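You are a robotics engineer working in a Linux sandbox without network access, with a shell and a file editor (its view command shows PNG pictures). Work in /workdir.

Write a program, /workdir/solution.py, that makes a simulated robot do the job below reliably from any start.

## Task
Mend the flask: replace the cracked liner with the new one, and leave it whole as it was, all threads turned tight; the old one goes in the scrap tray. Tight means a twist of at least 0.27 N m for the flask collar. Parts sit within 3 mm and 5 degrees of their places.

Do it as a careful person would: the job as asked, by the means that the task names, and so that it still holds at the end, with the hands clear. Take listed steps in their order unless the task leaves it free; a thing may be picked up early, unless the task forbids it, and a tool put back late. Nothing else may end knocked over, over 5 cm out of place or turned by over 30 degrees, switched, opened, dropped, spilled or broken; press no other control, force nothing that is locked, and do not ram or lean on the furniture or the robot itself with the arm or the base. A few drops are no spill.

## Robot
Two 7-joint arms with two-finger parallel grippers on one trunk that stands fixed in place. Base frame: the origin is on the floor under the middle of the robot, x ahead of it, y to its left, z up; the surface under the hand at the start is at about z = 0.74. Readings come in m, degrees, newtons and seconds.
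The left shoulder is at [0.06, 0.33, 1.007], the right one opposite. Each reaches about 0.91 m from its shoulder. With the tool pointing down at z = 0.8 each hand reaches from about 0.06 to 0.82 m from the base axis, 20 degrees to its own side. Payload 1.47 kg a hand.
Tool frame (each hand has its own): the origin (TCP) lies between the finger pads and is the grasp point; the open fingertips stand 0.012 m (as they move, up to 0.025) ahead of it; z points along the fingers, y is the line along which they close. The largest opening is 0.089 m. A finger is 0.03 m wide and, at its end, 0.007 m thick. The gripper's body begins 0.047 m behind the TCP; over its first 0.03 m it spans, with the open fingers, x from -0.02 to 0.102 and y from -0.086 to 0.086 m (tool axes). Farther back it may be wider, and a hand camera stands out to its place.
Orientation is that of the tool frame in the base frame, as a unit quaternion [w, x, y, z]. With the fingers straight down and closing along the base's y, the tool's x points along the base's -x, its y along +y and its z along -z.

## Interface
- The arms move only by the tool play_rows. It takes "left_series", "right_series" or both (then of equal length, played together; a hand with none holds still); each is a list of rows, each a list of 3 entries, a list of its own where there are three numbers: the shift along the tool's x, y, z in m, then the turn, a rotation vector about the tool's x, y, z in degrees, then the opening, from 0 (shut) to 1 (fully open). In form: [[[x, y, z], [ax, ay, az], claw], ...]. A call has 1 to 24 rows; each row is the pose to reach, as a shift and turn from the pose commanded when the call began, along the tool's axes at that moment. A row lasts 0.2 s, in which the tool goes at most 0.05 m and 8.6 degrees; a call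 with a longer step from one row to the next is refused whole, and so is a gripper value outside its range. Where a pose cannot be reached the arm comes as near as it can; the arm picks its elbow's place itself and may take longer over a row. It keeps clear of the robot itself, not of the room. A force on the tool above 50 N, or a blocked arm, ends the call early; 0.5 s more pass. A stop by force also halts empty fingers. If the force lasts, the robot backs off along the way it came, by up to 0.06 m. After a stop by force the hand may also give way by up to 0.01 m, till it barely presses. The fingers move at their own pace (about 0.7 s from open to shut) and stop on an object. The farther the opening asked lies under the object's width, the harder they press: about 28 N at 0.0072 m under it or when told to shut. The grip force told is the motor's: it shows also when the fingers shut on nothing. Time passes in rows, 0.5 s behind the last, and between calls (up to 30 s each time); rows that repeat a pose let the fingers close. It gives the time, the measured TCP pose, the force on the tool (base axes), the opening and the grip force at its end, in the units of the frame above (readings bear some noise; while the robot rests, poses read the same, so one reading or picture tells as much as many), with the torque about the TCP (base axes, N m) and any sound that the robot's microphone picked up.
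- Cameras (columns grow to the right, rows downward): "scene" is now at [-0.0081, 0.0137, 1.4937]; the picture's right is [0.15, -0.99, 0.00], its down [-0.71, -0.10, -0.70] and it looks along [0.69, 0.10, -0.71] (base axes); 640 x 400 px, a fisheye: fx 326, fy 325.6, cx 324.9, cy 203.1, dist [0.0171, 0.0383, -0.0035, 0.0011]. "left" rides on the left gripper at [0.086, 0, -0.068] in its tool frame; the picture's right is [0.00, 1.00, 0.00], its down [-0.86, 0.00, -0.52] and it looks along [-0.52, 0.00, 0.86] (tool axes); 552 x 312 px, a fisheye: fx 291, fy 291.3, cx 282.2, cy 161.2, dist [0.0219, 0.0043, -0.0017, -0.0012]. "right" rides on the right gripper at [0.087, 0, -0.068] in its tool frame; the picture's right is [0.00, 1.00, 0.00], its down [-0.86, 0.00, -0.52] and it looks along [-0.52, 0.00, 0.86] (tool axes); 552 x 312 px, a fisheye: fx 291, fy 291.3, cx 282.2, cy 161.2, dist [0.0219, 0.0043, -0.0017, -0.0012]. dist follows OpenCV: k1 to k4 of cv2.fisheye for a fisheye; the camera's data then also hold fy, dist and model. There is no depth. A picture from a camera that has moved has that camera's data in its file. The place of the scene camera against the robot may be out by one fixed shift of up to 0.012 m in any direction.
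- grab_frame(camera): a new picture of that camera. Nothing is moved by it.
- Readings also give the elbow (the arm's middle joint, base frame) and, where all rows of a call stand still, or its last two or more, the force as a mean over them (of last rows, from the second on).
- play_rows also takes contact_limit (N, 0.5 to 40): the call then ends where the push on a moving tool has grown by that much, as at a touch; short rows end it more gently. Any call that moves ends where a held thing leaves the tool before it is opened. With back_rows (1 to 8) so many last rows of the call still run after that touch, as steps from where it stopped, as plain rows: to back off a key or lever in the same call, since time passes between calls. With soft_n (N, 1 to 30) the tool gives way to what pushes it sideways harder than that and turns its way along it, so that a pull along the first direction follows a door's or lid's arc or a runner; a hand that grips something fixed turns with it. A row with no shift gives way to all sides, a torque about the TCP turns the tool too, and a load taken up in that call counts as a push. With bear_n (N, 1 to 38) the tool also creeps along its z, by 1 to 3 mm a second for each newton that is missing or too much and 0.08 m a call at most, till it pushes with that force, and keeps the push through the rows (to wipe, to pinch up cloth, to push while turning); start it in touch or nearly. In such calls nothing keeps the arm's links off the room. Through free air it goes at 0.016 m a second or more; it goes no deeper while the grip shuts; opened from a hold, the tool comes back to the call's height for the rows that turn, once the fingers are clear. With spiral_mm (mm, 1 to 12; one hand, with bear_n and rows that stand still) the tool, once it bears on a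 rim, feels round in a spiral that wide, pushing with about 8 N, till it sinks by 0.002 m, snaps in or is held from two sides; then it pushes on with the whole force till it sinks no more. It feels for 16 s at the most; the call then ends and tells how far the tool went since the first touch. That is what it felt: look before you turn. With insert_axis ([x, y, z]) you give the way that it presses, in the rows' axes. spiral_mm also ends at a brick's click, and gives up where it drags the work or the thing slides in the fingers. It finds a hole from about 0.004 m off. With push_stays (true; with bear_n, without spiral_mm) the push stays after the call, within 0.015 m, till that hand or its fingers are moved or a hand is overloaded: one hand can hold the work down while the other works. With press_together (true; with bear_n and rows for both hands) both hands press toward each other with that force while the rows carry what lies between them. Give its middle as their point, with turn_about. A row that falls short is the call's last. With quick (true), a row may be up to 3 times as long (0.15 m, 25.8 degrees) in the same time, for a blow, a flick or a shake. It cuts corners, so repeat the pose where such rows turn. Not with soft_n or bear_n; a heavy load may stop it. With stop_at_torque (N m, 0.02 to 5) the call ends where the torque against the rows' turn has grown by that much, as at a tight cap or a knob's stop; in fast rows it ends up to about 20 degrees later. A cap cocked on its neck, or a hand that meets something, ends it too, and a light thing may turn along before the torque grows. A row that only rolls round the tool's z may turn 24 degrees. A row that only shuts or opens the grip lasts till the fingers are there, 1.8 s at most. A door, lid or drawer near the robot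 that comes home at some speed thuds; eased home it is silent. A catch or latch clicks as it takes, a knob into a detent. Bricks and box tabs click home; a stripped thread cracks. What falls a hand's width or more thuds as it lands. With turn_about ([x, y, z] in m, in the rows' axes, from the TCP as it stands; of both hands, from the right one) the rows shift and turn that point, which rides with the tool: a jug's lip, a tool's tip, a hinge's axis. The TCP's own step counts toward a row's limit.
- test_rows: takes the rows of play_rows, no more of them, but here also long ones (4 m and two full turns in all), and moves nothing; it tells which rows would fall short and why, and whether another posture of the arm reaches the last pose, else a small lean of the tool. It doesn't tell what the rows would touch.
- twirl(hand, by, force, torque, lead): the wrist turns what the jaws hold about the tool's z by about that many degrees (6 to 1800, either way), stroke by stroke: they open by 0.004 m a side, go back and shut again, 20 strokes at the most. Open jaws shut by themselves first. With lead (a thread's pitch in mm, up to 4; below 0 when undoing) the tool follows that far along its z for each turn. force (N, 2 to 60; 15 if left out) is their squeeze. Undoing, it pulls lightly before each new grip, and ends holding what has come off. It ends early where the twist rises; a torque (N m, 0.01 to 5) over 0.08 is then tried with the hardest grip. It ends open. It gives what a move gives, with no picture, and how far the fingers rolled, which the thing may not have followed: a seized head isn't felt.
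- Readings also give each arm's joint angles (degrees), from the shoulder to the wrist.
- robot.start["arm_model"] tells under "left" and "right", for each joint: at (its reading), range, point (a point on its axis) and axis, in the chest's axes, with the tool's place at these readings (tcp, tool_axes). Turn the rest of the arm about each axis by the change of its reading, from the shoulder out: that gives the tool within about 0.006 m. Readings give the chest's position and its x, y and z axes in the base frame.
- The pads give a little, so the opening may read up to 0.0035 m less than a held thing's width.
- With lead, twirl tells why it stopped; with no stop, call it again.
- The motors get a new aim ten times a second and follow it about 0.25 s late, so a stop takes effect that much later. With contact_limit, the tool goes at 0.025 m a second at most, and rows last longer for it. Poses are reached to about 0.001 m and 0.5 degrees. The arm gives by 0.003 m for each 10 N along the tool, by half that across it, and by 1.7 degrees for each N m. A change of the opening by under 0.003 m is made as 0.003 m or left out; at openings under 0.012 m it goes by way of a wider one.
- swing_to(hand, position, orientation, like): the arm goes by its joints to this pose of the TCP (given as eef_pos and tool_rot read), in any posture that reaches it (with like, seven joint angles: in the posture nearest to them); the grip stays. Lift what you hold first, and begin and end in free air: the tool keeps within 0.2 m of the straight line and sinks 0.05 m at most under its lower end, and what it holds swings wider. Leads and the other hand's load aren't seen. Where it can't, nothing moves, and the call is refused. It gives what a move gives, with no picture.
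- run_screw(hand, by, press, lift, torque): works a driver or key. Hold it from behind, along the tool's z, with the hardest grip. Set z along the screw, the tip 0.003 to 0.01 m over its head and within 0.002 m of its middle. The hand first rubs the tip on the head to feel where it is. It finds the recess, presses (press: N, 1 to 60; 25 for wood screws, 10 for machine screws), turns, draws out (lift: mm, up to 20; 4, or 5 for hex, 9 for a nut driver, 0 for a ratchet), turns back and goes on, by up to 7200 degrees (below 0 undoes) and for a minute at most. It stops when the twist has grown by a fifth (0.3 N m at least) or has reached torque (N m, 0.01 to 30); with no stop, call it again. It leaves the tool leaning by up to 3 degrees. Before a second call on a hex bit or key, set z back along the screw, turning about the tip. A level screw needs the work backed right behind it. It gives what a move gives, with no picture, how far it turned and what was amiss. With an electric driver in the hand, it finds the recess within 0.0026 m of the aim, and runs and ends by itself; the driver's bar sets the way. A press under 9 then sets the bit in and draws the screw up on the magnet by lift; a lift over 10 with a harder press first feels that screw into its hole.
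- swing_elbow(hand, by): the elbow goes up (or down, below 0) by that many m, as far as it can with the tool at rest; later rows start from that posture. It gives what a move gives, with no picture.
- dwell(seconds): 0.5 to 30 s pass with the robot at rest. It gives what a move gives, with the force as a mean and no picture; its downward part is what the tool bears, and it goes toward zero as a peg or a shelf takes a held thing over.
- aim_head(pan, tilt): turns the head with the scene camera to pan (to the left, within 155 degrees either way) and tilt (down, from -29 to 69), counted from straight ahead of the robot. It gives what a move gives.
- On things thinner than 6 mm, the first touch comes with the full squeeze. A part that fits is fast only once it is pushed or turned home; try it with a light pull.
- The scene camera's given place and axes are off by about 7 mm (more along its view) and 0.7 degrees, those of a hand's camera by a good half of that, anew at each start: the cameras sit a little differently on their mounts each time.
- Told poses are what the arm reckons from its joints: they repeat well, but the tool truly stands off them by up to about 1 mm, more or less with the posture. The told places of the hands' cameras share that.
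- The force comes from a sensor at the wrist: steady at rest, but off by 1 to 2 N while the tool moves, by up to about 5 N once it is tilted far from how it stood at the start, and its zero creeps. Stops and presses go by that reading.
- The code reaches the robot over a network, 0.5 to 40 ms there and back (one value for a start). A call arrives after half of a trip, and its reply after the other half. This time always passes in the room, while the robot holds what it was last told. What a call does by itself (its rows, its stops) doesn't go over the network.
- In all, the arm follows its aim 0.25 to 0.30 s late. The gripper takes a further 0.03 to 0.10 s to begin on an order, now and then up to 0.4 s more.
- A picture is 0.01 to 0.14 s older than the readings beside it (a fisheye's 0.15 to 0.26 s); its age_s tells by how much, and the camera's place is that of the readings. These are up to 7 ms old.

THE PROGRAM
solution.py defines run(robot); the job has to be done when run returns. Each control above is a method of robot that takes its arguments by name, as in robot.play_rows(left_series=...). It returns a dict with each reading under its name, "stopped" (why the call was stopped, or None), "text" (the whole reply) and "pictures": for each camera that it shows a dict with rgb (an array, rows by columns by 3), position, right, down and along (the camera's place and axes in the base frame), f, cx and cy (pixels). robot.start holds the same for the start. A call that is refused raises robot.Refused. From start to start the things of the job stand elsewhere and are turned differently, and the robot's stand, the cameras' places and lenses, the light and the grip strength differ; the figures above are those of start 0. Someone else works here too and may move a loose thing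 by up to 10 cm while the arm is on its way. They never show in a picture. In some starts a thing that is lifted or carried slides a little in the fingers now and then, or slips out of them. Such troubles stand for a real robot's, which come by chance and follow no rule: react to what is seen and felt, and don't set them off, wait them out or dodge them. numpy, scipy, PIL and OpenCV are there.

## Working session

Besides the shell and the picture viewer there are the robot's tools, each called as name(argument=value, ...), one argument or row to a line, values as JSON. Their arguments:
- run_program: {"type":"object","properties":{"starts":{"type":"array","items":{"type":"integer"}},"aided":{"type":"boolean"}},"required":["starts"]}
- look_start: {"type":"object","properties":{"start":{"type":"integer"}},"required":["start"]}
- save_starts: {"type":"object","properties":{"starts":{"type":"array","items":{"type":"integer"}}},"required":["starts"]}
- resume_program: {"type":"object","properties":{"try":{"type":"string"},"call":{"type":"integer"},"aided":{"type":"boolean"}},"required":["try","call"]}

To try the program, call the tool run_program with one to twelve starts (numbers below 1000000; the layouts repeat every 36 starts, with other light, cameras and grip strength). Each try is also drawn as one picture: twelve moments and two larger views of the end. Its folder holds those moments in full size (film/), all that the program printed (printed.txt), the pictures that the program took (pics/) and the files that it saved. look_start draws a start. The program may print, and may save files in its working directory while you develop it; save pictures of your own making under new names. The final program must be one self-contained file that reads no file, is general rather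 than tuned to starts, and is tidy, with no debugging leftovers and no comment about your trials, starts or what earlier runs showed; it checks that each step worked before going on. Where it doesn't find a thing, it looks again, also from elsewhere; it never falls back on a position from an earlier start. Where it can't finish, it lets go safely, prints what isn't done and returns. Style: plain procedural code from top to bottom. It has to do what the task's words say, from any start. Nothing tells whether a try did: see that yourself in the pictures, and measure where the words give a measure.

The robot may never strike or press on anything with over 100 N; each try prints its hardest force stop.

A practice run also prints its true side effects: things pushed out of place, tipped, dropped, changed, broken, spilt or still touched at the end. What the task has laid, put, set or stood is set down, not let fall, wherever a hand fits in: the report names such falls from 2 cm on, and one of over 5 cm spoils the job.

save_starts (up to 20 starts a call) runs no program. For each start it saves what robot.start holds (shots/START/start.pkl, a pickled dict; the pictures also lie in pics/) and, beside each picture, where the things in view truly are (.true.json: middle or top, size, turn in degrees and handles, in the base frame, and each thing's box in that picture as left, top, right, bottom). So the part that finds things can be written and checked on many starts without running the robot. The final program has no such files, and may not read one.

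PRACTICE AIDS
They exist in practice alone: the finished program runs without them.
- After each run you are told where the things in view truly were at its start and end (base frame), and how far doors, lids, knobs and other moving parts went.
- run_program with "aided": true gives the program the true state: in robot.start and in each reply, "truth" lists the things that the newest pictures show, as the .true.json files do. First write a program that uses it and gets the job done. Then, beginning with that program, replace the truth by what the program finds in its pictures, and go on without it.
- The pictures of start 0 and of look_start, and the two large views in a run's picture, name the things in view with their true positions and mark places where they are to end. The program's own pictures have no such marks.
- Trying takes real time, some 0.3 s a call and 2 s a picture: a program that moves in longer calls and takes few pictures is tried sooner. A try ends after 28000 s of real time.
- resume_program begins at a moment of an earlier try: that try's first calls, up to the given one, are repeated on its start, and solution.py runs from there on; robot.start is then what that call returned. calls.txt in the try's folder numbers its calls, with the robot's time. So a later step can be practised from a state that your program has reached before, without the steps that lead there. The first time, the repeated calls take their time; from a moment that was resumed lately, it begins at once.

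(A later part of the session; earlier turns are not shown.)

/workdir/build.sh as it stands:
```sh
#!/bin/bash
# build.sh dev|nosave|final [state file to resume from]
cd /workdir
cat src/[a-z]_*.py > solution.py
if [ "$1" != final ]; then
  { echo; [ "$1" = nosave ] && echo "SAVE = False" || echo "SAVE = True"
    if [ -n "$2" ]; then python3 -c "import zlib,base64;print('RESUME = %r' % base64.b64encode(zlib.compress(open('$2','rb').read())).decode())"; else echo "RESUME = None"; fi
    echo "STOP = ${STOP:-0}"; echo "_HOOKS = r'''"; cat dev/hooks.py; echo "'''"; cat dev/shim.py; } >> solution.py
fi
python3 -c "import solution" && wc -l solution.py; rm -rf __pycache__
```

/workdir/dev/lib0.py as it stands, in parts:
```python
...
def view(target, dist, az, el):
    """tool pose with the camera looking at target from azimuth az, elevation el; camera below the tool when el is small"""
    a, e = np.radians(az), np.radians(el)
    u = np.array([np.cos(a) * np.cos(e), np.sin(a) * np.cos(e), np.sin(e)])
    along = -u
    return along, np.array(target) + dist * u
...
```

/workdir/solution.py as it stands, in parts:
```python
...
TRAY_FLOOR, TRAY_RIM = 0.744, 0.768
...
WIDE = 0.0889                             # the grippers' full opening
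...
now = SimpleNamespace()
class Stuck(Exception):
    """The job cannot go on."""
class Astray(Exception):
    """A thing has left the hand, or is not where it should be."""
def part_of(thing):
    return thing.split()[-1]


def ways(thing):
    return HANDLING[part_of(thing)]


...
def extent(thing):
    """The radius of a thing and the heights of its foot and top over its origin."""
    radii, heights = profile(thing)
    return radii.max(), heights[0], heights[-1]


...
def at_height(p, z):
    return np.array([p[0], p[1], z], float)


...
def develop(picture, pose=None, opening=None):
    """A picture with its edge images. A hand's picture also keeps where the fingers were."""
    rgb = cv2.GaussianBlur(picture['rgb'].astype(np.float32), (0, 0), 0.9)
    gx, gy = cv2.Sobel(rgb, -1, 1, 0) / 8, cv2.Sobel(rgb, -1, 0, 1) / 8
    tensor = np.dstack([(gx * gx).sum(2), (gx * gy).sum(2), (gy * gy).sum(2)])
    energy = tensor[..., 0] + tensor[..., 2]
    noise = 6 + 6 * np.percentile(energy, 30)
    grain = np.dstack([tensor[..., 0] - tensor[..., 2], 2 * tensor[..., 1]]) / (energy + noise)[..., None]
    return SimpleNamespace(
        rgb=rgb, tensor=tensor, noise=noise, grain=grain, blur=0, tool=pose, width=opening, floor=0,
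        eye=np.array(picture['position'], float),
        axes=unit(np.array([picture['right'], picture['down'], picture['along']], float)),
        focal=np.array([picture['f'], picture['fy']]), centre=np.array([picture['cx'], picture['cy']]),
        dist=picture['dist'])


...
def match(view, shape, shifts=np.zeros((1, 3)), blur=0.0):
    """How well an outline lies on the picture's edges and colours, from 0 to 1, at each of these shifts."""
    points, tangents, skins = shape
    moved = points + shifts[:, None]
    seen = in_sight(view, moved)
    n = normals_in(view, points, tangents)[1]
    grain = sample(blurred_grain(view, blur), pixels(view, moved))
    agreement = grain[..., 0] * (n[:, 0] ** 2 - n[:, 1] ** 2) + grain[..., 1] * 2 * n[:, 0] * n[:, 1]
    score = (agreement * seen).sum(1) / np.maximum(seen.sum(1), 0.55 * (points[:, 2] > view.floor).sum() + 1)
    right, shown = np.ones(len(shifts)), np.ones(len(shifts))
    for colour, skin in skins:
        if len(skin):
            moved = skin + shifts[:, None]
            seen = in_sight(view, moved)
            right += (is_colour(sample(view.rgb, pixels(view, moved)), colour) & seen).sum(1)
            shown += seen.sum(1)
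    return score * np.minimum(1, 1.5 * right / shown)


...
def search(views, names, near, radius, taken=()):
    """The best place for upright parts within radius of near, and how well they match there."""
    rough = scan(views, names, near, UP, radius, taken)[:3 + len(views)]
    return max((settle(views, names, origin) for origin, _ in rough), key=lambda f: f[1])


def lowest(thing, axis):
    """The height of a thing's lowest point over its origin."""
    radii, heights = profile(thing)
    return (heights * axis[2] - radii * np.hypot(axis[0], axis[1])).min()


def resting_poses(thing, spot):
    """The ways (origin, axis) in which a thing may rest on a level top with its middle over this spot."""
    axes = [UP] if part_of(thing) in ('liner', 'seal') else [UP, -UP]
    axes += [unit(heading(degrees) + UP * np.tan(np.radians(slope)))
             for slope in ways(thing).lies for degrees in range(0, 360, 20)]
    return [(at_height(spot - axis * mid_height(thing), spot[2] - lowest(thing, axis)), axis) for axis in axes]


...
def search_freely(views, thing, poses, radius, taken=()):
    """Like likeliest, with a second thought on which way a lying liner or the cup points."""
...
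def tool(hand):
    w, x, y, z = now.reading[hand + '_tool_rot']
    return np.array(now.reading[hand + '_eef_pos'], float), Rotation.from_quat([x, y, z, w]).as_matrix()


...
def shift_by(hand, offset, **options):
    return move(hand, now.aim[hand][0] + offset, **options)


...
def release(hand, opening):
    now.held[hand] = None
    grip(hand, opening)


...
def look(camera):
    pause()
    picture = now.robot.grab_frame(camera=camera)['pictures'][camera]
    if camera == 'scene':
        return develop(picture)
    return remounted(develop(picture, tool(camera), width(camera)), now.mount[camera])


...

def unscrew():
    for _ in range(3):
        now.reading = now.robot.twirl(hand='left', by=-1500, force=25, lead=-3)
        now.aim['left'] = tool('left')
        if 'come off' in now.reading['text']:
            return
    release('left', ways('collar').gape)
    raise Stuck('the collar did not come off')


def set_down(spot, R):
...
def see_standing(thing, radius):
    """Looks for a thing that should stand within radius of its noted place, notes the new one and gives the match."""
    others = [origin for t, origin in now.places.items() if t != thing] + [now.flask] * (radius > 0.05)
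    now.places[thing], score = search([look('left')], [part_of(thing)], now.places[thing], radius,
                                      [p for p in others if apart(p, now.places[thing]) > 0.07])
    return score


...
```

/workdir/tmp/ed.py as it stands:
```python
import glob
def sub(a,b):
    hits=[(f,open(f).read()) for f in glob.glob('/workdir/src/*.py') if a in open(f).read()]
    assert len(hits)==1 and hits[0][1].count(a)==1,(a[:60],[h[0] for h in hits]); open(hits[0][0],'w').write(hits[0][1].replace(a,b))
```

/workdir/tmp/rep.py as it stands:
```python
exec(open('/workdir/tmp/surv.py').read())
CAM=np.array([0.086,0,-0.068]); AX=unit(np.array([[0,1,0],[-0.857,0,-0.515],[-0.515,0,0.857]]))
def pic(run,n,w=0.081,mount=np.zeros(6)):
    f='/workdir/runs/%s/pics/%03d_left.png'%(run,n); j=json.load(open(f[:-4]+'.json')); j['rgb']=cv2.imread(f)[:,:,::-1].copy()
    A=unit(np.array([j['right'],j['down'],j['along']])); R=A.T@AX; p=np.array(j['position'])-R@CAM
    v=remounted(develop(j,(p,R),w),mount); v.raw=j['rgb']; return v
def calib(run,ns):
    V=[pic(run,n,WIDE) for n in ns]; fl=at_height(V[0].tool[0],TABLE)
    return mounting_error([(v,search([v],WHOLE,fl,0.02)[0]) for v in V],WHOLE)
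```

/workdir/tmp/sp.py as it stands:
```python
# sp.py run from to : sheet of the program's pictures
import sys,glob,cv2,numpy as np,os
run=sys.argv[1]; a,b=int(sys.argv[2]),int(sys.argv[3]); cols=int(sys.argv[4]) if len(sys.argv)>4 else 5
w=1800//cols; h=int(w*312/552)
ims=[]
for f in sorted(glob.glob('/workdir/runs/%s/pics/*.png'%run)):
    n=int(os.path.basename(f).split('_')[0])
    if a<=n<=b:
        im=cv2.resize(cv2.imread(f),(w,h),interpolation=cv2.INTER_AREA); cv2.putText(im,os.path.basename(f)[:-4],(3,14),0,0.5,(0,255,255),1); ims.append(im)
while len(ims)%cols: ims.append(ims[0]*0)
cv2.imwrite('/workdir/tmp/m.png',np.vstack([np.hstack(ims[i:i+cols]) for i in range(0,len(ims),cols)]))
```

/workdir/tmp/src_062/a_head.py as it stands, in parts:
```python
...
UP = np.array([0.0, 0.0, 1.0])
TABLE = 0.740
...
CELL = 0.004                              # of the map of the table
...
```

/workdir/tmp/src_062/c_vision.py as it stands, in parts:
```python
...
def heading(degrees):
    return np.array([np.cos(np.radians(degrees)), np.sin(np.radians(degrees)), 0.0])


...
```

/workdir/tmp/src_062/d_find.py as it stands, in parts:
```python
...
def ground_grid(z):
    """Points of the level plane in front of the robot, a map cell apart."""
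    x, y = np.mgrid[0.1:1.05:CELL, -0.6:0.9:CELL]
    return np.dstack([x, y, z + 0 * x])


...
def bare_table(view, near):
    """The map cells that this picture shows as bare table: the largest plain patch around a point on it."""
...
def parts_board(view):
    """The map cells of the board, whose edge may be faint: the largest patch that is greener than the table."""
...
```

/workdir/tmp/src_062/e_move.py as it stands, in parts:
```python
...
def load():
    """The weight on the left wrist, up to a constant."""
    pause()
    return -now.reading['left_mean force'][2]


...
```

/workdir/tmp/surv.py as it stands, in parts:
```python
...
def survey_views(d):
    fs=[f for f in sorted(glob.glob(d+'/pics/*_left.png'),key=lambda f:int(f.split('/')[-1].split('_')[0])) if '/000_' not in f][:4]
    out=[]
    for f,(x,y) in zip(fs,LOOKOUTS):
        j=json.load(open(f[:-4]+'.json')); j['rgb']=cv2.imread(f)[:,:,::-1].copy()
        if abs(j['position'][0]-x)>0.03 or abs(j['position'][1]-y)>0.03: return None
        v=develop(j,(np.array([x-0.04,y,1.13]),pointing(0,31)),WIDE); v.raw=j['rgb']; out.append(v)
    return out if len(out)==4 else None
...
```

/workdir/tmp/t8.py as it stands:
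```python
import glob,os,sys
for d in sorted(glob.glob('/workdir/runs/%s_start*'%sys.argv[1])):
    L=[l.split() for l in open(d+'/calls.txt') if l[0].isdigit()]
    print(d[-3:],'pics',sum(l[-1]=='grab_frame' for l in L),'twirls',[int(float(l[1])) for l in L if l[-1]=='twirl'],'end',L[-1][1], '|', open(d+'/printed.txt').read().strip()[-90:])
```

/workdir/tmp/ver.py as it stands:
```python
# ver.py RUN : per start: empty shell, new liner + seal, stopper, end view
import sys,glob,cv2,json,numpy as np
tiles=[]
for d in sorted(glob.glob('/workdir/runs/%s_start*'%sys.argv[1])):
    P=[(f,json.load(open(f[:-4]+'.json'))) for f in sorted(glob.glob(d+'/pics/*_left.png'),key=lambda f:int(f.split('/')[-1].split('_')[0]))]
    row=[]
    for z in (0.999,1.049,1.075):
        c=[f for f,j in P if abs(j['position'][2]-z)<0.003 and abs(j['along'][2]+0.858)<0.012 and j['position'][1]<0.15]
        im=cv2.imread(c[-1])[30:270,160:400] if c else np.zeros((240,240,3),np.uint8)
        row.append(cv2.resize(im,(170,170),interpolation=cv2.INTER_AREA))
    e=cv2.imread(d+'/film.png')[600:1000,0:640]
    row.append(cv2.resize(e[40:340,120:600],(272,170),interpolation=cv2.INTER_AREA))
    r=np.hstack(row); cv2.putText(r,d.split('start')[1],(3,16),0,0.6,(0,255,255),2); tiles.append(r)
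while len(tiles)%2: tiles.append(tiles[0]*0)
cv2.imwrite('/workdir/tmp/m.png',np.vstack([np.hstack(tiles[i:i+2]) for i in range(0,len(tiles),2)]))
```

resume_program(
  try="062_start214",
  call=141,
  aided=true,
)

```text
start 214: the program ran to its end; ended at 321 s after 8 calls; force stops 0; side effects: wj shell is still touched; picture: runs/066_start214/film.png
truly, at the start (base frame, m): flask shell middle [0.692, 0.23, 0.808], turned -93.0 degrees; new liner middle [0.7, 0.453, 0.838], turned -72.0 degrees; flask cup middle [0.691, 0.208, 0.939], turned -93.0 degrees; flask collar middle [0.691, 0.208, 0.898], turned -93.0 degrees; scrap tray top [0.674, -0.005, 0.744], turned -102.0 degrees; soap bar middle [0.44, -0.16, 0.751], turned -97.0 degrees
truly, at the end (base frame, m): flask shell middle [0.434, 0.102, 0.808], turned -86.0 degrees; new liner middle [0.7, 0.453, 0.838], turned -72.0 degrees; stopper middle [0.452, 0.27, 0.759], turned 77.0 degrees; flask cup middle [0.564, 0.223, 0.763], turned -66.0 degrees; flask collar middle [0.436, 0.081, 0.907], turned -15.0 degrees; cracked liner middle [0.435, 0.081, 0.837], turned -86.0 degrees; scrap tray top [0.674, -0.005, 0.744], turned -102.0 degrees; soap bar middle [0.44, -0.16, 0.751], turned -97.0 degrees; scrap tray middle [0.674, -0.005, 0.755], turned -102.0 degrees; brass frog middle [0.58, -0.28, 0.776], turned -93.0 degrees; flask board middle [0.621, 0.469, 0.754], turned -72.0 degrees
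{'eef_pos': [0.4366, 0.0823, 0.9996], 'force': [0.5, -0.1, -0.3], 'wrist_torque': [0.01, 0.06, 0.0], 'gripper_width': 0.0107} stopped in row 5 (left hand): the held thing left the tool; the commanded pose is now the measured one
{'eef_pos': [0.4368, 0.0824, 1.0116], 'force': [0.1, 0.0, 0.1], 'wrist_torque': [0.0, 0.01, -0.01], 'gripper_width': 0.0} None
{'eef_pos': [0.4367, 0.0824, 1.0112], 'force': [0.1, 0.0, 0.0], 'wrist_torque': [0.01, 0.02, -0.01], 'gripper_width': 0.0} None
{'eef_pos': [0.4363, 0.0825, 1.0236], 'force': [0.0, 0.2, 0.0], 'wrist_torque': [-0.02, 0.0, -0.01], 'gripper_width': 0.0} None
{'eef_pos': [0.4362, 0.0825, 1.0233], 'force': [0.1, 0.1, 0.0], 'wrist_torque': [-0.01, 0.01, -0.01], 'gripper_width': 0.0} None
{'eef_pos': [0.4362, 0.0827, 1.0354], 'force': [0.0, 0.0, 0.0], 'wrist_torque': [0.0, -0.01, -0.01], 'gripper_width': 0.0} None
{'eef_pos': [0.4362, 0.0827, 1.0351], 'force': [0.0, 0.0, 0.0], 'wrist_torque': [-0.01, -0.01, -0.01], 'gripper_width': 0.0} None
```

```bash
cd /workdir; cp tmp/final_062.py solution.py; md5sum solution.py; grep -h -i "twirl" runs/0[45]*/log.txt 2>/dev/null | sed 's/[-0-9.]\+/N/g' | cut -c1-200 | sort | uniq -c | sort -rn | head; grep -l "too hard" runs/*/log.txt | head; grep -h "too hard" runs/*/log.txt | cut -c1-220 | head
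```

```text
75135b3c471bb980a0a8868a0d8d16f7  solution.py
     48   N #N    twirl ['unscrew', 'take', 'take_standing'] ['fingers rolled: N', 'strokes: N'] L [N, N, N] w N R [N, N, N]
     48   N #N    twirl ['unscrew', 'take', 'take_standing'] ['fingers rolled: N', 'strokes: N', 'stopped: it has come off its thread and is still held'] L [N, N, N] w N R [N, N, N]
     40   N #N    twirl ['screw_tight', 'insert', 'put_on'] ['fingers rolled: N', 'strokes: N'] L [N, N, N] w N R [N, N, N]
     40   N #N    twirl ['screw_tight', 'insert', 'put_on'] ['fingers rolled: N', 'strokes: N', 'stopped: the twist at the wrist rose to the torque asked for'] L [N, N, N] w N R [N, N, N]
     24   N #N    twirl ['screw_tight', 'put_on'] ['fingers rolled: N', 'strokes: N', 'stopped: the twist at the wrist rose to the torque asked for'] L [N, N, N] w N R [N, N, N]
     23   N #N    twirl ['unscrew', 'take_off'] ['fingers rolled: N', 'strokes: N'] L [N, N, N] w N R [N, N, N]
     23   N #N    twirl ['unscrew', 'take_off'] ['fingers rolled: N', 'strokes: N', 'stopped: it has come off its thread and is still held'] L [N, N, N] w N R [N, N, N]
     14   N #N    twirl ['screw_tight', 'put_on'] ['fingers rolled: N', 'strokes: N'] L [N, N, N] w N R [N, N, N]
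      4   N #N    twirl ['unscrew', 'take', 'set_right'] ['fingers rolled: N', 'strokes: N', 'stopped: it has come off its thread and is still held'] L [N, N, N] w N R [N, N, N]
      3  N #N    twirl ['screw_tight', 'insert', 'put_on'] ['fingers rolled: N', 'strokes: N'] L [N, N, N] w N R [N, N, N]
```

```bash
cd /workdir; cat > tmp/t15.py <<'EOF'
exec(open('/workdir/tmp/surv.py').read())
from multiprocessing import Pool
T={}
for f in glob.glob('/workdir/runs/0[45]*_start*/v003.pkl'):
    x=pickle.load(open(f,'rb')); t={a['name']:a for a in x.get('truth') or [] if 'centre' in a}
    if 'flask board' in t: T[int(f.split('start')[1].split('/')[0])%36]=t
g=ground_grid(TABLE)
def filled(m,kind):
    out=np.zeros(m.shape,np.uint8); P=cv2.findNonZero(m.astype(np.uint8))
    if P is None: return out>0
    poly=cv2.convexHull(P) if kind=='hull' else np.round(cv2.boxPoints(cv2.minAreaRect(P))).astype(np.int32)
    return cv2.fillConvexPoly(out,poly,1)>0
def one(d):
    s=int(d.split('start')[1]); v=survey_views(d)
    if not v or s%36 not in T: return None
    b=T[s%36]['flask board']; a=heading(b['yaw']); o=g-np.array(b['centre'])
    out=np.maximum(abs(o@a)-b['size'][0]/2,abs(o@np.cross(UP,a))-b['size'][1]/2)
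    bare=bare_table(v[0],np.array([0.42,0.52,TABLE]))|bare_table(v[3],np.array([0.4,0.16,TABLE])); m=[parts_board(w) for w in v]; res={}
    for vs in ((0,1),(0,1,2),(0,1,3),(0,1,2,3)):
        u=np.any([m[i] for i in vs],axis=0)
        for kind,veto in (('plain',u),('hull',filled(u,'hull')),('rect',filled(u,'rect'))):
            nb=bare&~veto; sp=ndimage.distance_transform_edt(nb)*CELL>0.05
            res[vs,kind]=((bare&veto&(out>0.04)).sum(),(sp&(out<0.025)).sum(),(nb&(out<-0.01)).sum())
    return s,res
if __name__=='__main__':
    R=[r for r in Pool(2).map(one,[d for d in sorted(glob.glob('/workdir/runs/0[56]*_start*')) if d[14:17] in('050','054','055','058','059','061','062')]) if r]
    print(len(R),len(T))
    for k in R[0][1]:
        A=np.array([r[1][k] for r in R]); print(k,'lost max',A[:,0].max(),'n',(A[:,0]>20).sum(),'| spots at board',[r[0] for r in R if r[1][k][1]],'| leak',[r[0] for r in R if r[1][k][2]>50])
EOF
python3 tmp/t15.py
```

```text
82 35
((0, 1), 'plain') lost max 3 n 0 | spots at board [206] | leak [116, 206]
((0, 1), 'hull') lost max 6466 n 20 | spots at board [206] | leak [206]
((0, 1), 'rect') lost max 11129 n 27 | spots at board [206] | leak [206]
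((0, 1, 2), 'plain') lost max 3 n 0 | spots at board [206] | leak [206]
((0, 1, 2), 'hull') lost max 8329 n 27 | spots at board [206] | leak [206]
((0, 1, 2), 'rect') lost max 11697 n 34 | spots at board [206] | leak [206]
((0, 1, 3), 'plain') lost max 77 n 2 | spots at board [206] | leak [206]
((0, 1, 3), 'hull') lost max 8920 n 47 | spots at board [206] | leak [206]
((0, 1, 3), 'rect') lost max 11607 n 52 | spots at board [206] | leak [206]
((0, 1, 2, 3), 'plain') lost max 77 n 2 | spots at board [206] | leak [206]
((0, 1, 2, 3), 'hull') lost max 8975 n 50 | spots at board [206] | leak [206]
((0, 1, 2, 3), 'rect') lost max 11697 n 55 | spots at board [206] | leak [206]
```

```bash
cd /workdir; cat > /tmp/e.py <<'EOF'
exec(open('/workdir/tmp/ed.py').read())
sub('''        rgb=rgb, tensor=tensor, noise=noise, grain=grain, blur=0, tool=pose, width=opening, floor=0,
''','''        rgb=rgb, tensor=tensor, noise=noise, grain=grain, blur=0, tool=pose, width=opening, floor=0, coloured=2 / 3,
''')
sub('''    """How well an outline lies on the picture's edges and colours, from 0 to 1, at each of these shifts."""
''','''    """How well an outline lies on the picture's edges and colours, from 0 to 1, at each of these shifts. The view
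    tells what share of the coloured points has to be right."""
''')
sub('''    return score * np.minimum(1, 1.5 * right / shown)
''','''    return score * np.minimum(1, right / shown / view.coloured)
''')
sub('''    others = [origin for t, origin in now.places.items() if t != thing] + [now.flask] * (radius > 0.05)
    now.places[thing], score = search([look('left')], [part_of(thing)], now.places[thing], radius,
''','''    view, others = look('left'), [origin for t, origin in now.places.items() if t != thing]
    if radius > 0.05:
        others.append(now.flask)
    else:
        view.coloured = 0.4               # from close by, a glare may take the colour from a whole top
    now.places[thing], score = search([view], [part_of(thing)], now.places[thing], radius,
''')
sub('''def unscrew():
    for _ in range(3):
''','''def unscrew():
    """Turns the collar till it comes off. If it binds it is let go, to be looked at and gripped anew."""
    for _ in range(3):
''')
sub('''            return
    release('left', ways('collar').gape)
    raise Stuck('the collar did not come off')
''','''            return
        if 'too hard' in now.reading['text']:
            break
    release('left', ways('collar').gape)
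    shift_by('left', UP * 0.04, step=0.01)
    raise Astray('the collar did not come off')
''')
EOF
python3 /tmp/e.py; ./build.sh final; python3 tmp/unused.py; awk 'length>120' solution.py
cat > tmp/t16.py <<'EOF'
exec(open('/workdir/tmp/rep.py').read())
def calib_of(run):
    ns=sorted(int(f.split('/')[-1][:3]) for f in glob.glob('/workdir/runs/%s/pics/*_left.png'%run))[5:11]
    return calib(run,ns)[0]
for run,cases in (('062_start206',[('cup',(598,603,609),(624,630,636),'upright, glare'),('cup',(515,520,525),None,'mouth up'),('cup',(558,563,568),None,'lying'),('stopper',(433,438,443),None,'upright')]),('062_start204',[('stopper',(420,425,430),None,'lying')])):
    m=calib_of(run)
    for thing,ns,more,what in cases:
        V=[pic(run,n,WIDE,m) for n in ns]
        f=search_freely(V,thing,resting_poses(thing,at_height(V[0].tool[0],TRAY_FLOOR)),0.02)
        o=at_height(f.middle,f.origin[2]+lowest(thing,f.axis)-extent(thing)[1]); out=[]
        for v in ([pic(run,n,0.081,m) for n in more] if more else V):
            s=[]
            for c in (2/3,0.4): v.coloured=c; s.append(round(float(search([v],[thing],o,0.01)[1]),2))
            out.append(s)
        print(run[-3:],thing,what,f.axis.round(2),out)
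EOF
python3 tmp/t16.py
```

```text
1764 solution.py
unused top run
unused attrs []
206 cup upright, glare [-0.    0.01  1.  ] [[0.65, 0.87], [0.64, 0.85], [0.64, 0.86]]
206 cup mouth up [ 0.  0. -1.] [[0.87, 0.87], [0.92, 0.92], [0.92, 0.92]]
206 cup lying [ 0.97  0.23 -0.01] [[0.46, 0.49], [0.5, 0.5], [0.34, 0.49]]
206 stopper upright [-0.03  0.02  1.  ] [[0.91, 0.91], [0.92, 0.92], [0.94, 0.94]]
204 stopper lying [ 0.87 -0.26  0.41] [[0.28, 0.37], [0.7, 0.7], [0.35, 0.51]]
```

```bash
cd /workdir; cp solution.py tmp/cand_067.py; cat >> solution.py <<'EOF'


_run = run


class _Proxy:
    def __init__(self, robot):
        self._r, self._n = robot, 0

    def __getattr__(self, name):
        return getattr(self._r, name)

    def twirl(self, **k):
        self._n += 1
        fake = self._n == 1
        if fake:
            k['by'] = -300
        r = self._r.twirl(**k)
        if fake:
            r['text'] += ' too hard'
        print('twirl', r['t'], k['by'], fake, r['stopped'], r['left_eef_pos'])
        return r


def run(robot):
    _run(_Proxy(robot))
EOF
python3 -c "import solution"; rm -rf __pycache__
```

```text
(no output)
```

run_program(
  starts=[214,206,205],
  aided=true,
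)

```text
start 214: the program ran to its end; ended at 964 s after 506 calls; force stops 0; side effects: none; picture: runs/067_start214/film.png
truly, at the start (base frame, m): flask shell middle [0.692, 0.23, 0.808], turned -93.0 degrees; new liner middle [0.7, 0.453, 0.838], turned -72.0 degrees; flask cup middle [0.691, 0.208, 0.939], turned -93.0 degrees; flask collar middle [0.691, 0.208, 0.898], turned -93.0 degrees; scrap tray top [0.674, -0.005, 0.744], turned -102.0 degrees; soap bar middle [0.44, -0.16, 0.751], turned -97.0 degrees
truly, at the end (base frame, m): flask shell middle [0.691, 0.225, 0.808], turned -87.0 degrees; flask cup middle [0.692, 0.203, 0.939], turned -89.0 degrees; flask collar middle [0.692, 0.203, 0.898], turned 150.0 degrees; cracked liner middle [0.672, -0.006, 0.833], turned -80.0 degrees; scrap tray top [0.674, -0.005, 0.744], turned -102.0 degrees; brass frog middle [0.58, -0.28, 0.776], turned -93.0 degrees
twirl 252.1 -300 True None [0.4372, 0.0811, 0.9451]
twirl 370.9 -1500 False it has come off its thread and is still held [0.4365, 0.0812, 0.9566]
twirl 717.4 1500 False None [0.4373, 0.081, 0.9437]
twirl 742.3 1500 False the twist at the wrist rose to the torque asked for [0.4374, 0.0818, 0.9432]
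The flask is mended and the old liner is in the scrap tray.

start 206: the program ran to its end; ended at 1276 s after 718 calls; force stops 0; side effects: none; picture: runs/067_start206/film.png
truly, at the start (base frame, m): flask shell middle [0.525, 0.165, 0.808], turned -66.0 degrees; new liner middle [0.575, 0.344, 0.838], turned -24.0 degrees; flask cup middle [0.534, 0.145, 0.939], turned -66.0 degrees; flask collar middle [0.534, 0.145, 0.898], turned -66.0 degrees; scrap tray top [0.536, -0.061, 0.744], turned -112.0 degrees; soap bar middle [0.44, -0.26, 0.751], turned -97.0 degrees; scrap tray middle [0.536, -0.061, 0.755], turned -112.0 degrees
truly, at the end (base frame, m): flask shell middle [0.522, 0.16, 0.808], turned -59.0 degrees; flask cup middle [0.534, 0.142, 0.939], turned -126.0 degrees; flask collar middle [0.533, 0.141, 0.898], turned -67.0 degrees; cracked liner middle [0.529, -0.058, 0.833], turned -74.0 degrees; brass frog middle [0.58, -0.38, 0.776], turned -93.0 degrees; soap bar middle [0.44, -0.26, 0.751], turned -97.0 degrees
twirl 366.5 -300 True None [0.4291, 0.1289, 0.9452]
twirl 485.1 -1500 False it has come off its thread and is still held [0.4295, 0.1285, 0.9557]
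twirl 831.8 1500 False None [0.4295, 0.1292, 0.9441]
twirl 856.6 1500 False the twist at the wrist rose to the torque asked for [0.4299, 0.1277, 0.9434]
The flask is mended and the old liner is in the scrap tray.

start 205: the program ran to its end; ended at 963 s after 526 calls; force stops 0; side effects: none; picture: runs/067_start205/film.png
truly, at the start (base frame, m): flask shell middle [0.6, 0.012, 0.808], turned -88.0 degrees; new liner middle [0.538, 0.312, 0.838], turned -32.0 degrees; flask cup middle [0.6, -0.01, 0.939], turned -88.0 degrees; flask collar middle [0.6, -0.01, 0.898], turned -88.0 degrees; scrap tray top [0.565, -0.166, 0.744], turned -78.0 degrees
truly, at the end (base frame, m): flask shell middle [0.601, 0.009, 0.808], turned -90.0 degrees; flask cup middle [0.601, -0.014, 0.939], turned -89.0 degrees; flask collar middle [0.601, -0.013, 0.898], turned -93.0 degrees; cracked liner middle [0.571, -0.171, 0.833], turned -80.0 degrees; scrap tray top [0.565, -0.166, 0.744], turned -78.0 degrees; brass frog middle [0.53, -0.48, 0.776], turned -93.0 degrees; soap bar middle [0.39, -0.36, 0.751], turned -97.0 degrees
twirl 239.8 -300 True None [0.436, 0.0802, 0.9447]
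twirl 358.8 -1500 False it has come off its thread and is still held [0.436, 0.08, 0.9562]
twirl 723.1 1500 False None [0.4366, 0.0794, 0.9443]
twirl 748.2 1500 False the twist at the wrist rose to the torque asked for [0.4369, 0.0785, 0.9437]
The flask is mended and the old liner is in the scrap tray.
```

```bash
cd /workdir; cp tmp/cand_067.py solution.py; md5sum solution.py; python3 tmp/t8.py 067
```

```text
01e5371efbd014e67bc2f77366494c83  solution.py
205 pics 59 twirls [239, 358, 723, 748] end 963.4 | d for [0.4369, 0.0785, 0.9437]
The flask is mended and the old liner is in the scrap tray.
206 pics 82 twirls [366, 485, 831, 856] end 1276.4 | d for [0.4299, 0.1277, 0.9434]
The flask is mended and the old liner is in the scrap tray.
214 pics 58 twirls [252, 370, 717, 742] end 964.1 | d for [0.4374, 0.0818, 0.9432]
The flask is mended and the old liner is in the scrap tray.
```

run_program(
  starts=[180,181,182,183,184,185,186,187,188,189,190,191],
)

```text
start 180: the program ran to its end; ended at 897 s after 488 calls; force stops 0; side effects: none; picture: runs/068_start180/film.png
truly, at the start (base frame, m): flask shell middle [0.606, 0.082, 0.808], turned -101.0 degrees; new liner middle [0.713, 0.392, 0.838], turned 49.0 degrees; flask cup middle [0.602, 0.06, 0.939], turned -101.0 degrees; flask collar middle [0.602, 0.06, 0.898], turned -101.0 degrees; scrap tray top [0.67, -0.165, 0.744], turned -97.0 degrees
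truly, at the end (base frame, m): flask shell middle [0.605, 0.079, 0.808], turned -99.0 degrees; flask cup middle [0.601, 0.057, 0.939], turned -99.0 degrees; flask collar middle [0.601, 0.058, 0.898], turned -48.0 degrees; cracked liner middle [0.603, -0.146, 0.833], turned -100.0 degrees; scrap tray top [0.67, -0.165, 0.744], turned -97.0 degrees; brass frog middle [0.58, -0.43, 0.776], turned -93.0 degrees; soap bar middle [0.44, -0.31, 0.751], turned -97.0 degrees
The flask is mended and the old liner is in the scrap tray.

start 181: the program ran to its end; ended at 997 s after 553 calls; force stops 0; side effects: none; picture: runs/068_start181/film.png
truly, at the start (base frame, m): flask shell middle [0.653, 0.039, 0.808], turned -85.0 degrees; new liner middle [0.677, 0.31, 0.838], turned 166.0 degrees; flask cup middle [0.655, 0.017, 0.939], turned -85.0 degrees; flask collar middle [0.655, 0.017, 0.898], turned -85.0 degrees; scrap tray top [0.698, -0.137, 0.744], turned -80.0 degrees; soap bar middle [0.49, -0.31, 0.751], turned -97.0 degrees
truly, at the end (base frame, m): flask shell middle [0.654, 0.035, 0.808], turned -84.0 degrees; flask cup middle [0.656, 0.013, 0.939], turned -94.0 degrees; flask collar middle [0.656, 0.013, 0.898], turned -173.0 degrees; cracked liner middle [0.634, -0.151, 0.833], turned -72.0 degrees; scrap tray top [0.698, -0.137, 0.744], turned -80.0 degrees; brass frog middle [0.63, -0.43, 0.776], turned -93.0 degrees; soap bar middle [0.49, -0.31, 0.751], turned -97.0 degrees
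The flask is mended and the old liner is in the scrap tray.

start 182: the program ran to its end; ended at 1530 s after 812 calls; force stops 0; side effects: none; picture: runs/068_start182/film.png
truly, at the start (base frame, m): flask shell middle [0.654, 0.138, 0.808], turned -61.0 degrees; new liner middle [0.608, 0.406, 0.838], turned 52.0 degrees; flask cup middle [0.664, 0.118, 0.939], turned -61.0 degrees; flask collar middle [0.664, 0.118, 0.898], turned -61.0 degrees; scrap tray top [0.667, -0.138, 0.744], turned -75.0 degrees
truly, at the end (base frame, m): flask shell middle [0.656, 0.138, 0.808], turned -65.0 degrees; flask cup middle [0.665, 0.118, 0.939], turned 85.0 degrees; flask collar middle [0.665, 0.118, 0.898], turned 136.0 degrees; cracked liner middle [0.599, -0.156, 0.833], turned -63.0 degrees; scrap tray top [0.667, -0.138, 0.744], turned -75.0 degrees; brass frog middle [0.58, -0.38, 0.776], turned -93.0 degrees; soap bar middle [0.44, -0.26, 0.751], turned -97.0 degrees
The flask is mended and the old liner is in the scrap tray.

start 183: the program ran to its end; ended at 1254 s after 618 calls; force stops 0; side effects: none; picture: runs/068_start183/film.png
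truly, at the start (base frame, m): flask shell middle [0.6, 0.036, 0.808], turned -151.0 degrees; new liner middle [0.687, 0.377, 0.838], turned -154.0 degrees; flask cup middle [0.581, 0.026, 0.939], turned -151.0 degrees; flask collar middle [0.581, 0.026, 0.898], turned -151.0 degrees; scrap tray top [0.577, -0.194, 0.744], turned -97.0 degrees; soap bar middle [0.39, -0.31, 0.751], turned -97.0 degrees; scrap tray middle [0.577, -0.194, 0.755], turned -97.0 degrees
truly, at the end (base frame, m): flask shell middle [0.6, 0.033, 0.808], turned -149.0 degrees; flask cup middle [0.581, 0.021, 0.939], turned -149.0 degrees; flask collar middle [0.582, 0.022, 0.898], turned -101.0 degrees; cracked liner middle [0.557, -0.191, 0.833], turned -143.0 degrees; brass frog middle [0.53, -0.43, 0.776], turned -93.0 degrees; scrap tray middle [0.577, -0.194, 0.755], turned -97.0 degrees
The flask is mended and the old liner is in the scrap tray.

start 184: the program ran to its end; ended at 898 s after 492 calls; force stops 0; side effects: none; picture: runs/068_start184/film.png
truly, at the start (base frame, m): flask shell middle [0.629, 0.249, 0.808], turned -126.0 degrees; new liner middle [0.816, 0.527, 0.838], turned -114.0 degrees; flask cup middle [0.617, 0.231, 0.939], turned -126.0 degrees; flask collar middle [0.617, 0.231, 0.898], turned -126.0 degrees; scrap tray top [0.587, 0.035, 0.744], turned -75.0 degrees; soap bar middle [0.49, -0.16, 0.751], turned -97.0 degrees
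truly, at the end (base frame, m): flask shell middle [0.631, 0.247, 0.808], turned -129.0 degrees; flask cup middle [0.617, 0.23, 0.939], turned -127.0 degrees; flask collar middle [0.618, 0.23, 0.898], turned -68.0 degrees; cracked liner middle [0.586, 0.038, 0.833], turned -124.0 degrees; brass frog middle [0.63, -0.28, 0.776], turned -93.0 degrees
The flask is mended and the old liner is in the scrap tray.

start 185: the program ran to its end; ended at 898 s after 497 calls; force stops 0; side effects: none; picture: runs/068_start185/film.png
truly, at the start (base frame, m): flask shell middle [0.649, 0.17, 0.808], turned -70.0 degrees; new liner middle [0.757, 0.448, 0.838], turned -160.0 degrees; flask cup middle [0.656, 0.149, 0.939], turned -70.0 degrees; flask collar middle [0.656, 0.149, 0.898], turned -70.0 degrees; scrap tray top [0.698, -0.091, 0.744], turned -73.0 degrees; soap bar middle [0.49, -0.21, 0.751], turned -97.0 degrees
truly, at the end (base frame, m): flask shell middle [0.65, 0.167, 0.808], turned -67.0 degrees; flask cup middle [0.659, 0.147, 0.939], turned -78.0 degrees; flask collar middle [0.658, 0.147, 0.898], turned -173.0 degrees; cracked liner middle [0.632, -0.11, 0.833], turned -63.0 degrees; scrap tray top [0.698, -0.091, 0.744], turned -73.0 degrees; brass frog middle [0.63, -0.33, 0.776], turned -93.0 degrees; soap bar middle [0.49, -0.21, 0.751], turned -97.0 degrees
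The flask is mended and the old liner is in the scrap tray.

start 186: the program ran to its end; ended at 947 s after 518 calls; force stops 0; side effects: none; picture: runs/068_start186/film.png
truly, at the start (base frame, m): flask shell middle [0.534, 0.023, 0.808], turned -32.0 degrees; new liner middle [0.669, 0.311, 0.838], turned -155.0 degrees; flask cup middle [0.553, 0.011, 0.939], turned -32.0 degrees; flask collar middle [0.553, 0.011, 0.898], turned -32.0 degrees; scrap tray top [0.568, -0.153, 0.744], turned -77.0 degrees
truly, at the end (base frame, m): flask shell middle [0.535, 0.021, 0.808], turned -41.0 degrees; flask cup middle [0.551, 0.006, 0.939], turned -36.0 degrees; flask collar middle [0.551, 0.006, 0.898], turned 3.0 degrees; cracked liner middle [0.572, -0.152, 0.833], turned -57.0 degrees; scrap tray top [0.568, -0.153, 0.744], turned -77.0 degrees; brass frog middle [0.53, -0.48, 0.776], turned -93.0 degrees; soap bar middle [0.39, -0.36, 0.751], turned -97.0 degrees
The flask is mended and the old liner is in the scrap tray.

start 187: the program ran to its end; ended at 876 s after 495 calls; force stops 0; side effects: none; picture: runs/068_start187/film.png
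truly, at the start (base frame, m): flask shell middle [0.519, 0.125, 0.808], turned -128.0 degrees; new liner middle [0.658, 0.298, 0.838], turned -89.0 degrees; flask cup middle [0.506, 0.108, 0.939], turned -128.0 degrees; flask collar middle [0.506, 0.108, 0.898], turned -128.0 degrees; scrap tray top [0.534, -0.109, 0.744], turned -66.0 degrees; scrap tray middle [0.534, -0.109, 0.755], turned -66.0 degrees; soap bar middle [0.39, -0.31, 0.751], turned -97.0 degrees
truly, at the end (base frame, m): flask shell middle [0.521, 0.124, 0.808], turned -130.0 degrees; flask cup middle [0.507, 0.107, 0.939], turned -138.0 degrees; flask collar middle [0.507, 0.107, 0.898], turned -75.0 degrees; cracked liner middle [0.535, -0.111, 0.833], turned -130.0 degrees; brass frog middle [0.53, -0.43, 0.776], turned -93.0 degrees
The flask is mended and the old liner is in the scrap tray.

start 188: the program ran to its end; ended at 877 s after 493 calls; force stops 0; side effects: none; picture: runs/068_start188/film.png
truly, at the start (base frame, m): flask shell middle [0.638, 0.159, 0.808], turned -120.0 degrees; new liner middle [0.558, 0.418, 0.838], turned -58.0 degrees; flask cup middle [0.627, 0.14, 0.939], turned -120.0 degrees; flask collar middle [0.627, 0.14, 0.898], turned -120.0 degrees; scrap tray top [0.568, -0.064, 0.744], turned -117.0 degrees
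truly, at the end (base frame, m): flask shell middle [0.642, 0.155, 0.808], turned -118.0 degrees; flask cup middle [0.632, 0.136, 0.939], turned -119.0 degrees; flask collar middle [0.631, 0.136, 0.898], turned -75.0 degrees; cracked liner middle [0.57, -0.067, 0.833], turned -110.0 degrees; scrap tray top [0.568, -0.064, 0.744], turned -117.0 degrees; brass frog middle [0.58, -0.38, 0.776], turned -93.0 degrees; scrap tray middle [0.568, -0.064, 0.755], turned -117.0 degrees; soap bar middle [0.44, -0.26, 0.751], turned -97.0 degrees
The flask is mended and the old liner is in the scrap tray.

start 189: the program ran to its end; ended at 999 s after 565 calls; force stops 0; side effects: none; picture: runs/068_start189/film.png
truly, at the start (base frame, m): flask shell middle [0.539, 0.069, 0.808], turned -93.0 degrees; new liner middle [0.5, 0.298, 0.838], turned 6.0 degrees; flask cup middle [0.538, 0.047, 0.939], turned -93.0 degrees; flask collar middle [0.538, 0.047, 0.898], turned -93.0 degrees; scrap tray top [0.501, -0.096, 0.744], turned -82.0 degrees; scrap tray middle [0.501, -0.096, 0.755], turned -82.0 degrees; soap bar middle [0.39, -0.31, 0.751], turned -97.0 degrees; flask board middle [0.517, 0.365, 0.754], turned -65.0 degrees
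truly, at the end (base frame, m): flask shell middle [0.541, 0.066, 0.808], turned -92.0 degrees; flask cup middle [0.541, 0.044, 0.939], turned -105.0 degrees; flask collar middle [0.54, 0.044, 0.898], turned -42.0 degrees; cracked liner middle [0.498, -0.098, 0.833], turned -89.0 degrees; brass frog middle [0.53, -0.43, 0.776], turned -93.0 degrees
The flask is mended and the old liner is in the scrap tray.

start 190: the program ran to its end; ended at 1184 s after 620 calls; force stops 0; side effects: none; picture: runs/068_start190/film.png
truly, at the start (base frame, m): flask shell middle [0.627, 0.155, 0.808], turned -126.0 degrees; new liner middle [0.499, 0.483, 0.838], turned 28.0 degrees; flask cup middle [0.614, 0.137, 0.939], turned -126.0 degrees; flask collar middle [0.614, 0.137, 0.898], turned -126.0 degrees; scrap tray top [0.535, -0.019, 0.744], turned -99.0 degrees; soap bar middle [0.39, -0.16, 0.751], turned -97.0 degrees; scrap tray middle [0.535, -0.019, 0.755], turned -99.0 degrees; brass frog middle [0.53, -0.28, 0.776], turned -93.0 degrees
truly, at the end (base frame, m): flask shell middle [0.427, 0.169, 0.808], turned -113.0 degrees; new liner middle [0.418, 0.149, 0.837], turned -18.0 degrees; neck seal middle [0.419, 0.148, 0.903], turned -124.0 degrees; stopper middle [0.523, 0.311, 0.759], turned 112.0 degrees; flask cup middle [0.408, 0.306, 0.763], turned -52.0 degrees; flask collar middle [0.633, 0.255, 0.775], turned -76.0 degrees; cracked liner middle [0.342, 0.633, 0.829], turned -39.0 degrees; scrap tray top [0.535, -0.019, 0.744], turned -99.0 degrees; brass frog middle [0.53, -0.28, 0.776], turned -93.0 degrees; ironing board middle [0.801, -0.7, 0.439], turned -180.0 degrees
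Stopped: there is no room to put the collar down. Not done: fit the collar, fit the stopper, fit the cup, put the flask back, scrap the old liner.

start 191: the program ran to its end; ended at 902 s after 498 calls; force stops 0; side effects: none; picture: runs/068_start191/film.png
truly, at the start (base frame, m): flask shell middle [0.617, 0.12, 0.808], turned -77.0 degrees; new liner middle [0.497, 0.366, 0.838], turned -13.0 degrees; flask cup middle [0.622, 0.099, 0.939], turned -77.0 degrees; flask collar middle [0.622, 0.099, 0.898], turned -77.0 degrees; scrap tray top [0.55, -0.109, 0.744], turned -106.0 degrees; soap bar middle [0.39, -0.26, 0.751], turned -97.0 degrees; scrap tray middle [0.55, -0.109, 0.755], turned -106.0 degrees
truly, at the end (base frame, m): flask shell middle [0.617, 0.117, 0.808], turned -76.0 degrees; flask cup middle [0.623, 0.095, 0.939], turned -77.0 degrees; flask collar middle [0.623, 0.095, 0.898], turned -20.0 degrees; cracked liner middle [0.545, -0.108, 0.833], turned -74.0 degrees; brass frog middle [0.53, -0.38, 0.776], turned -93.0 degrees
The flask is mended and the old liner is in the scrap tray.
```

```bash
cd /workdir; md5sum solution.py; cp solution.py tmp/final_068.py; rm -rf tmp/src_068; cp -r src tmp/src_068; python3 tmp/t8.py 068 | cut -c1-110; python3 tmp/ver.py 068; cp tmp/m.png tmp/m3.png; python3 tmp/sp.py 068_start190 330 760 8
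```

```text
01e5371efbd014e67bc2f77366494c83  solution.py
180 pics 55 twirls [278, 310, 659, 684] end 896.6 | The flask is mended and the old liner is in the scrap tray
181 pics 65 twirls [270, 302, 665, 690] end 996.6 | The flask is mended and the old liner is in the scrap tray
182 pics 106 twirls [268, 299, 848, 873] end 1530.3 | The flask is mended and the old liner is in the scrap tr
183 pics 82 twirls [596, 628, 1026, 1051] end 1254.1 | The flask is mended and the old liner is in the scrap t
184 pics 57 twirls [274, 306, 655, 680] end 898.3 | The flask is mended and the old liner is in the scrap tray
185 pics 56 twirls [267, 300, 668, 693] end 897.6 | The flask is mended and the old liner is in the scrap tray
186 pics 60 twirls [272, 304, 692, 717] end 947.4 | The flask is mended and the old liner is in the scrap tray
187 pics 56 twirls [268, 299, 653, 678] end 876.3 | The flask is mended and the old liner is in the scrap tray
188 pics 56 twirls [266, 298, 649, 674] end 876.3 | The flask is mended and the old liner is in the scrap tray
189 pics 64 twirls [271, 303, 764, 789] end 998.8 | The flask is mended and the old liner is in the scrap tray
190 pics 87 twirls [277, 309] end 1184.5 | ne: fit the collar, fit the stopper, fit the cup, put the flask bac
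191 pics 56 twirls [272, 304, 665, 691] end 902.0 | The flask is mended and the old liner is in the scrap tray
```

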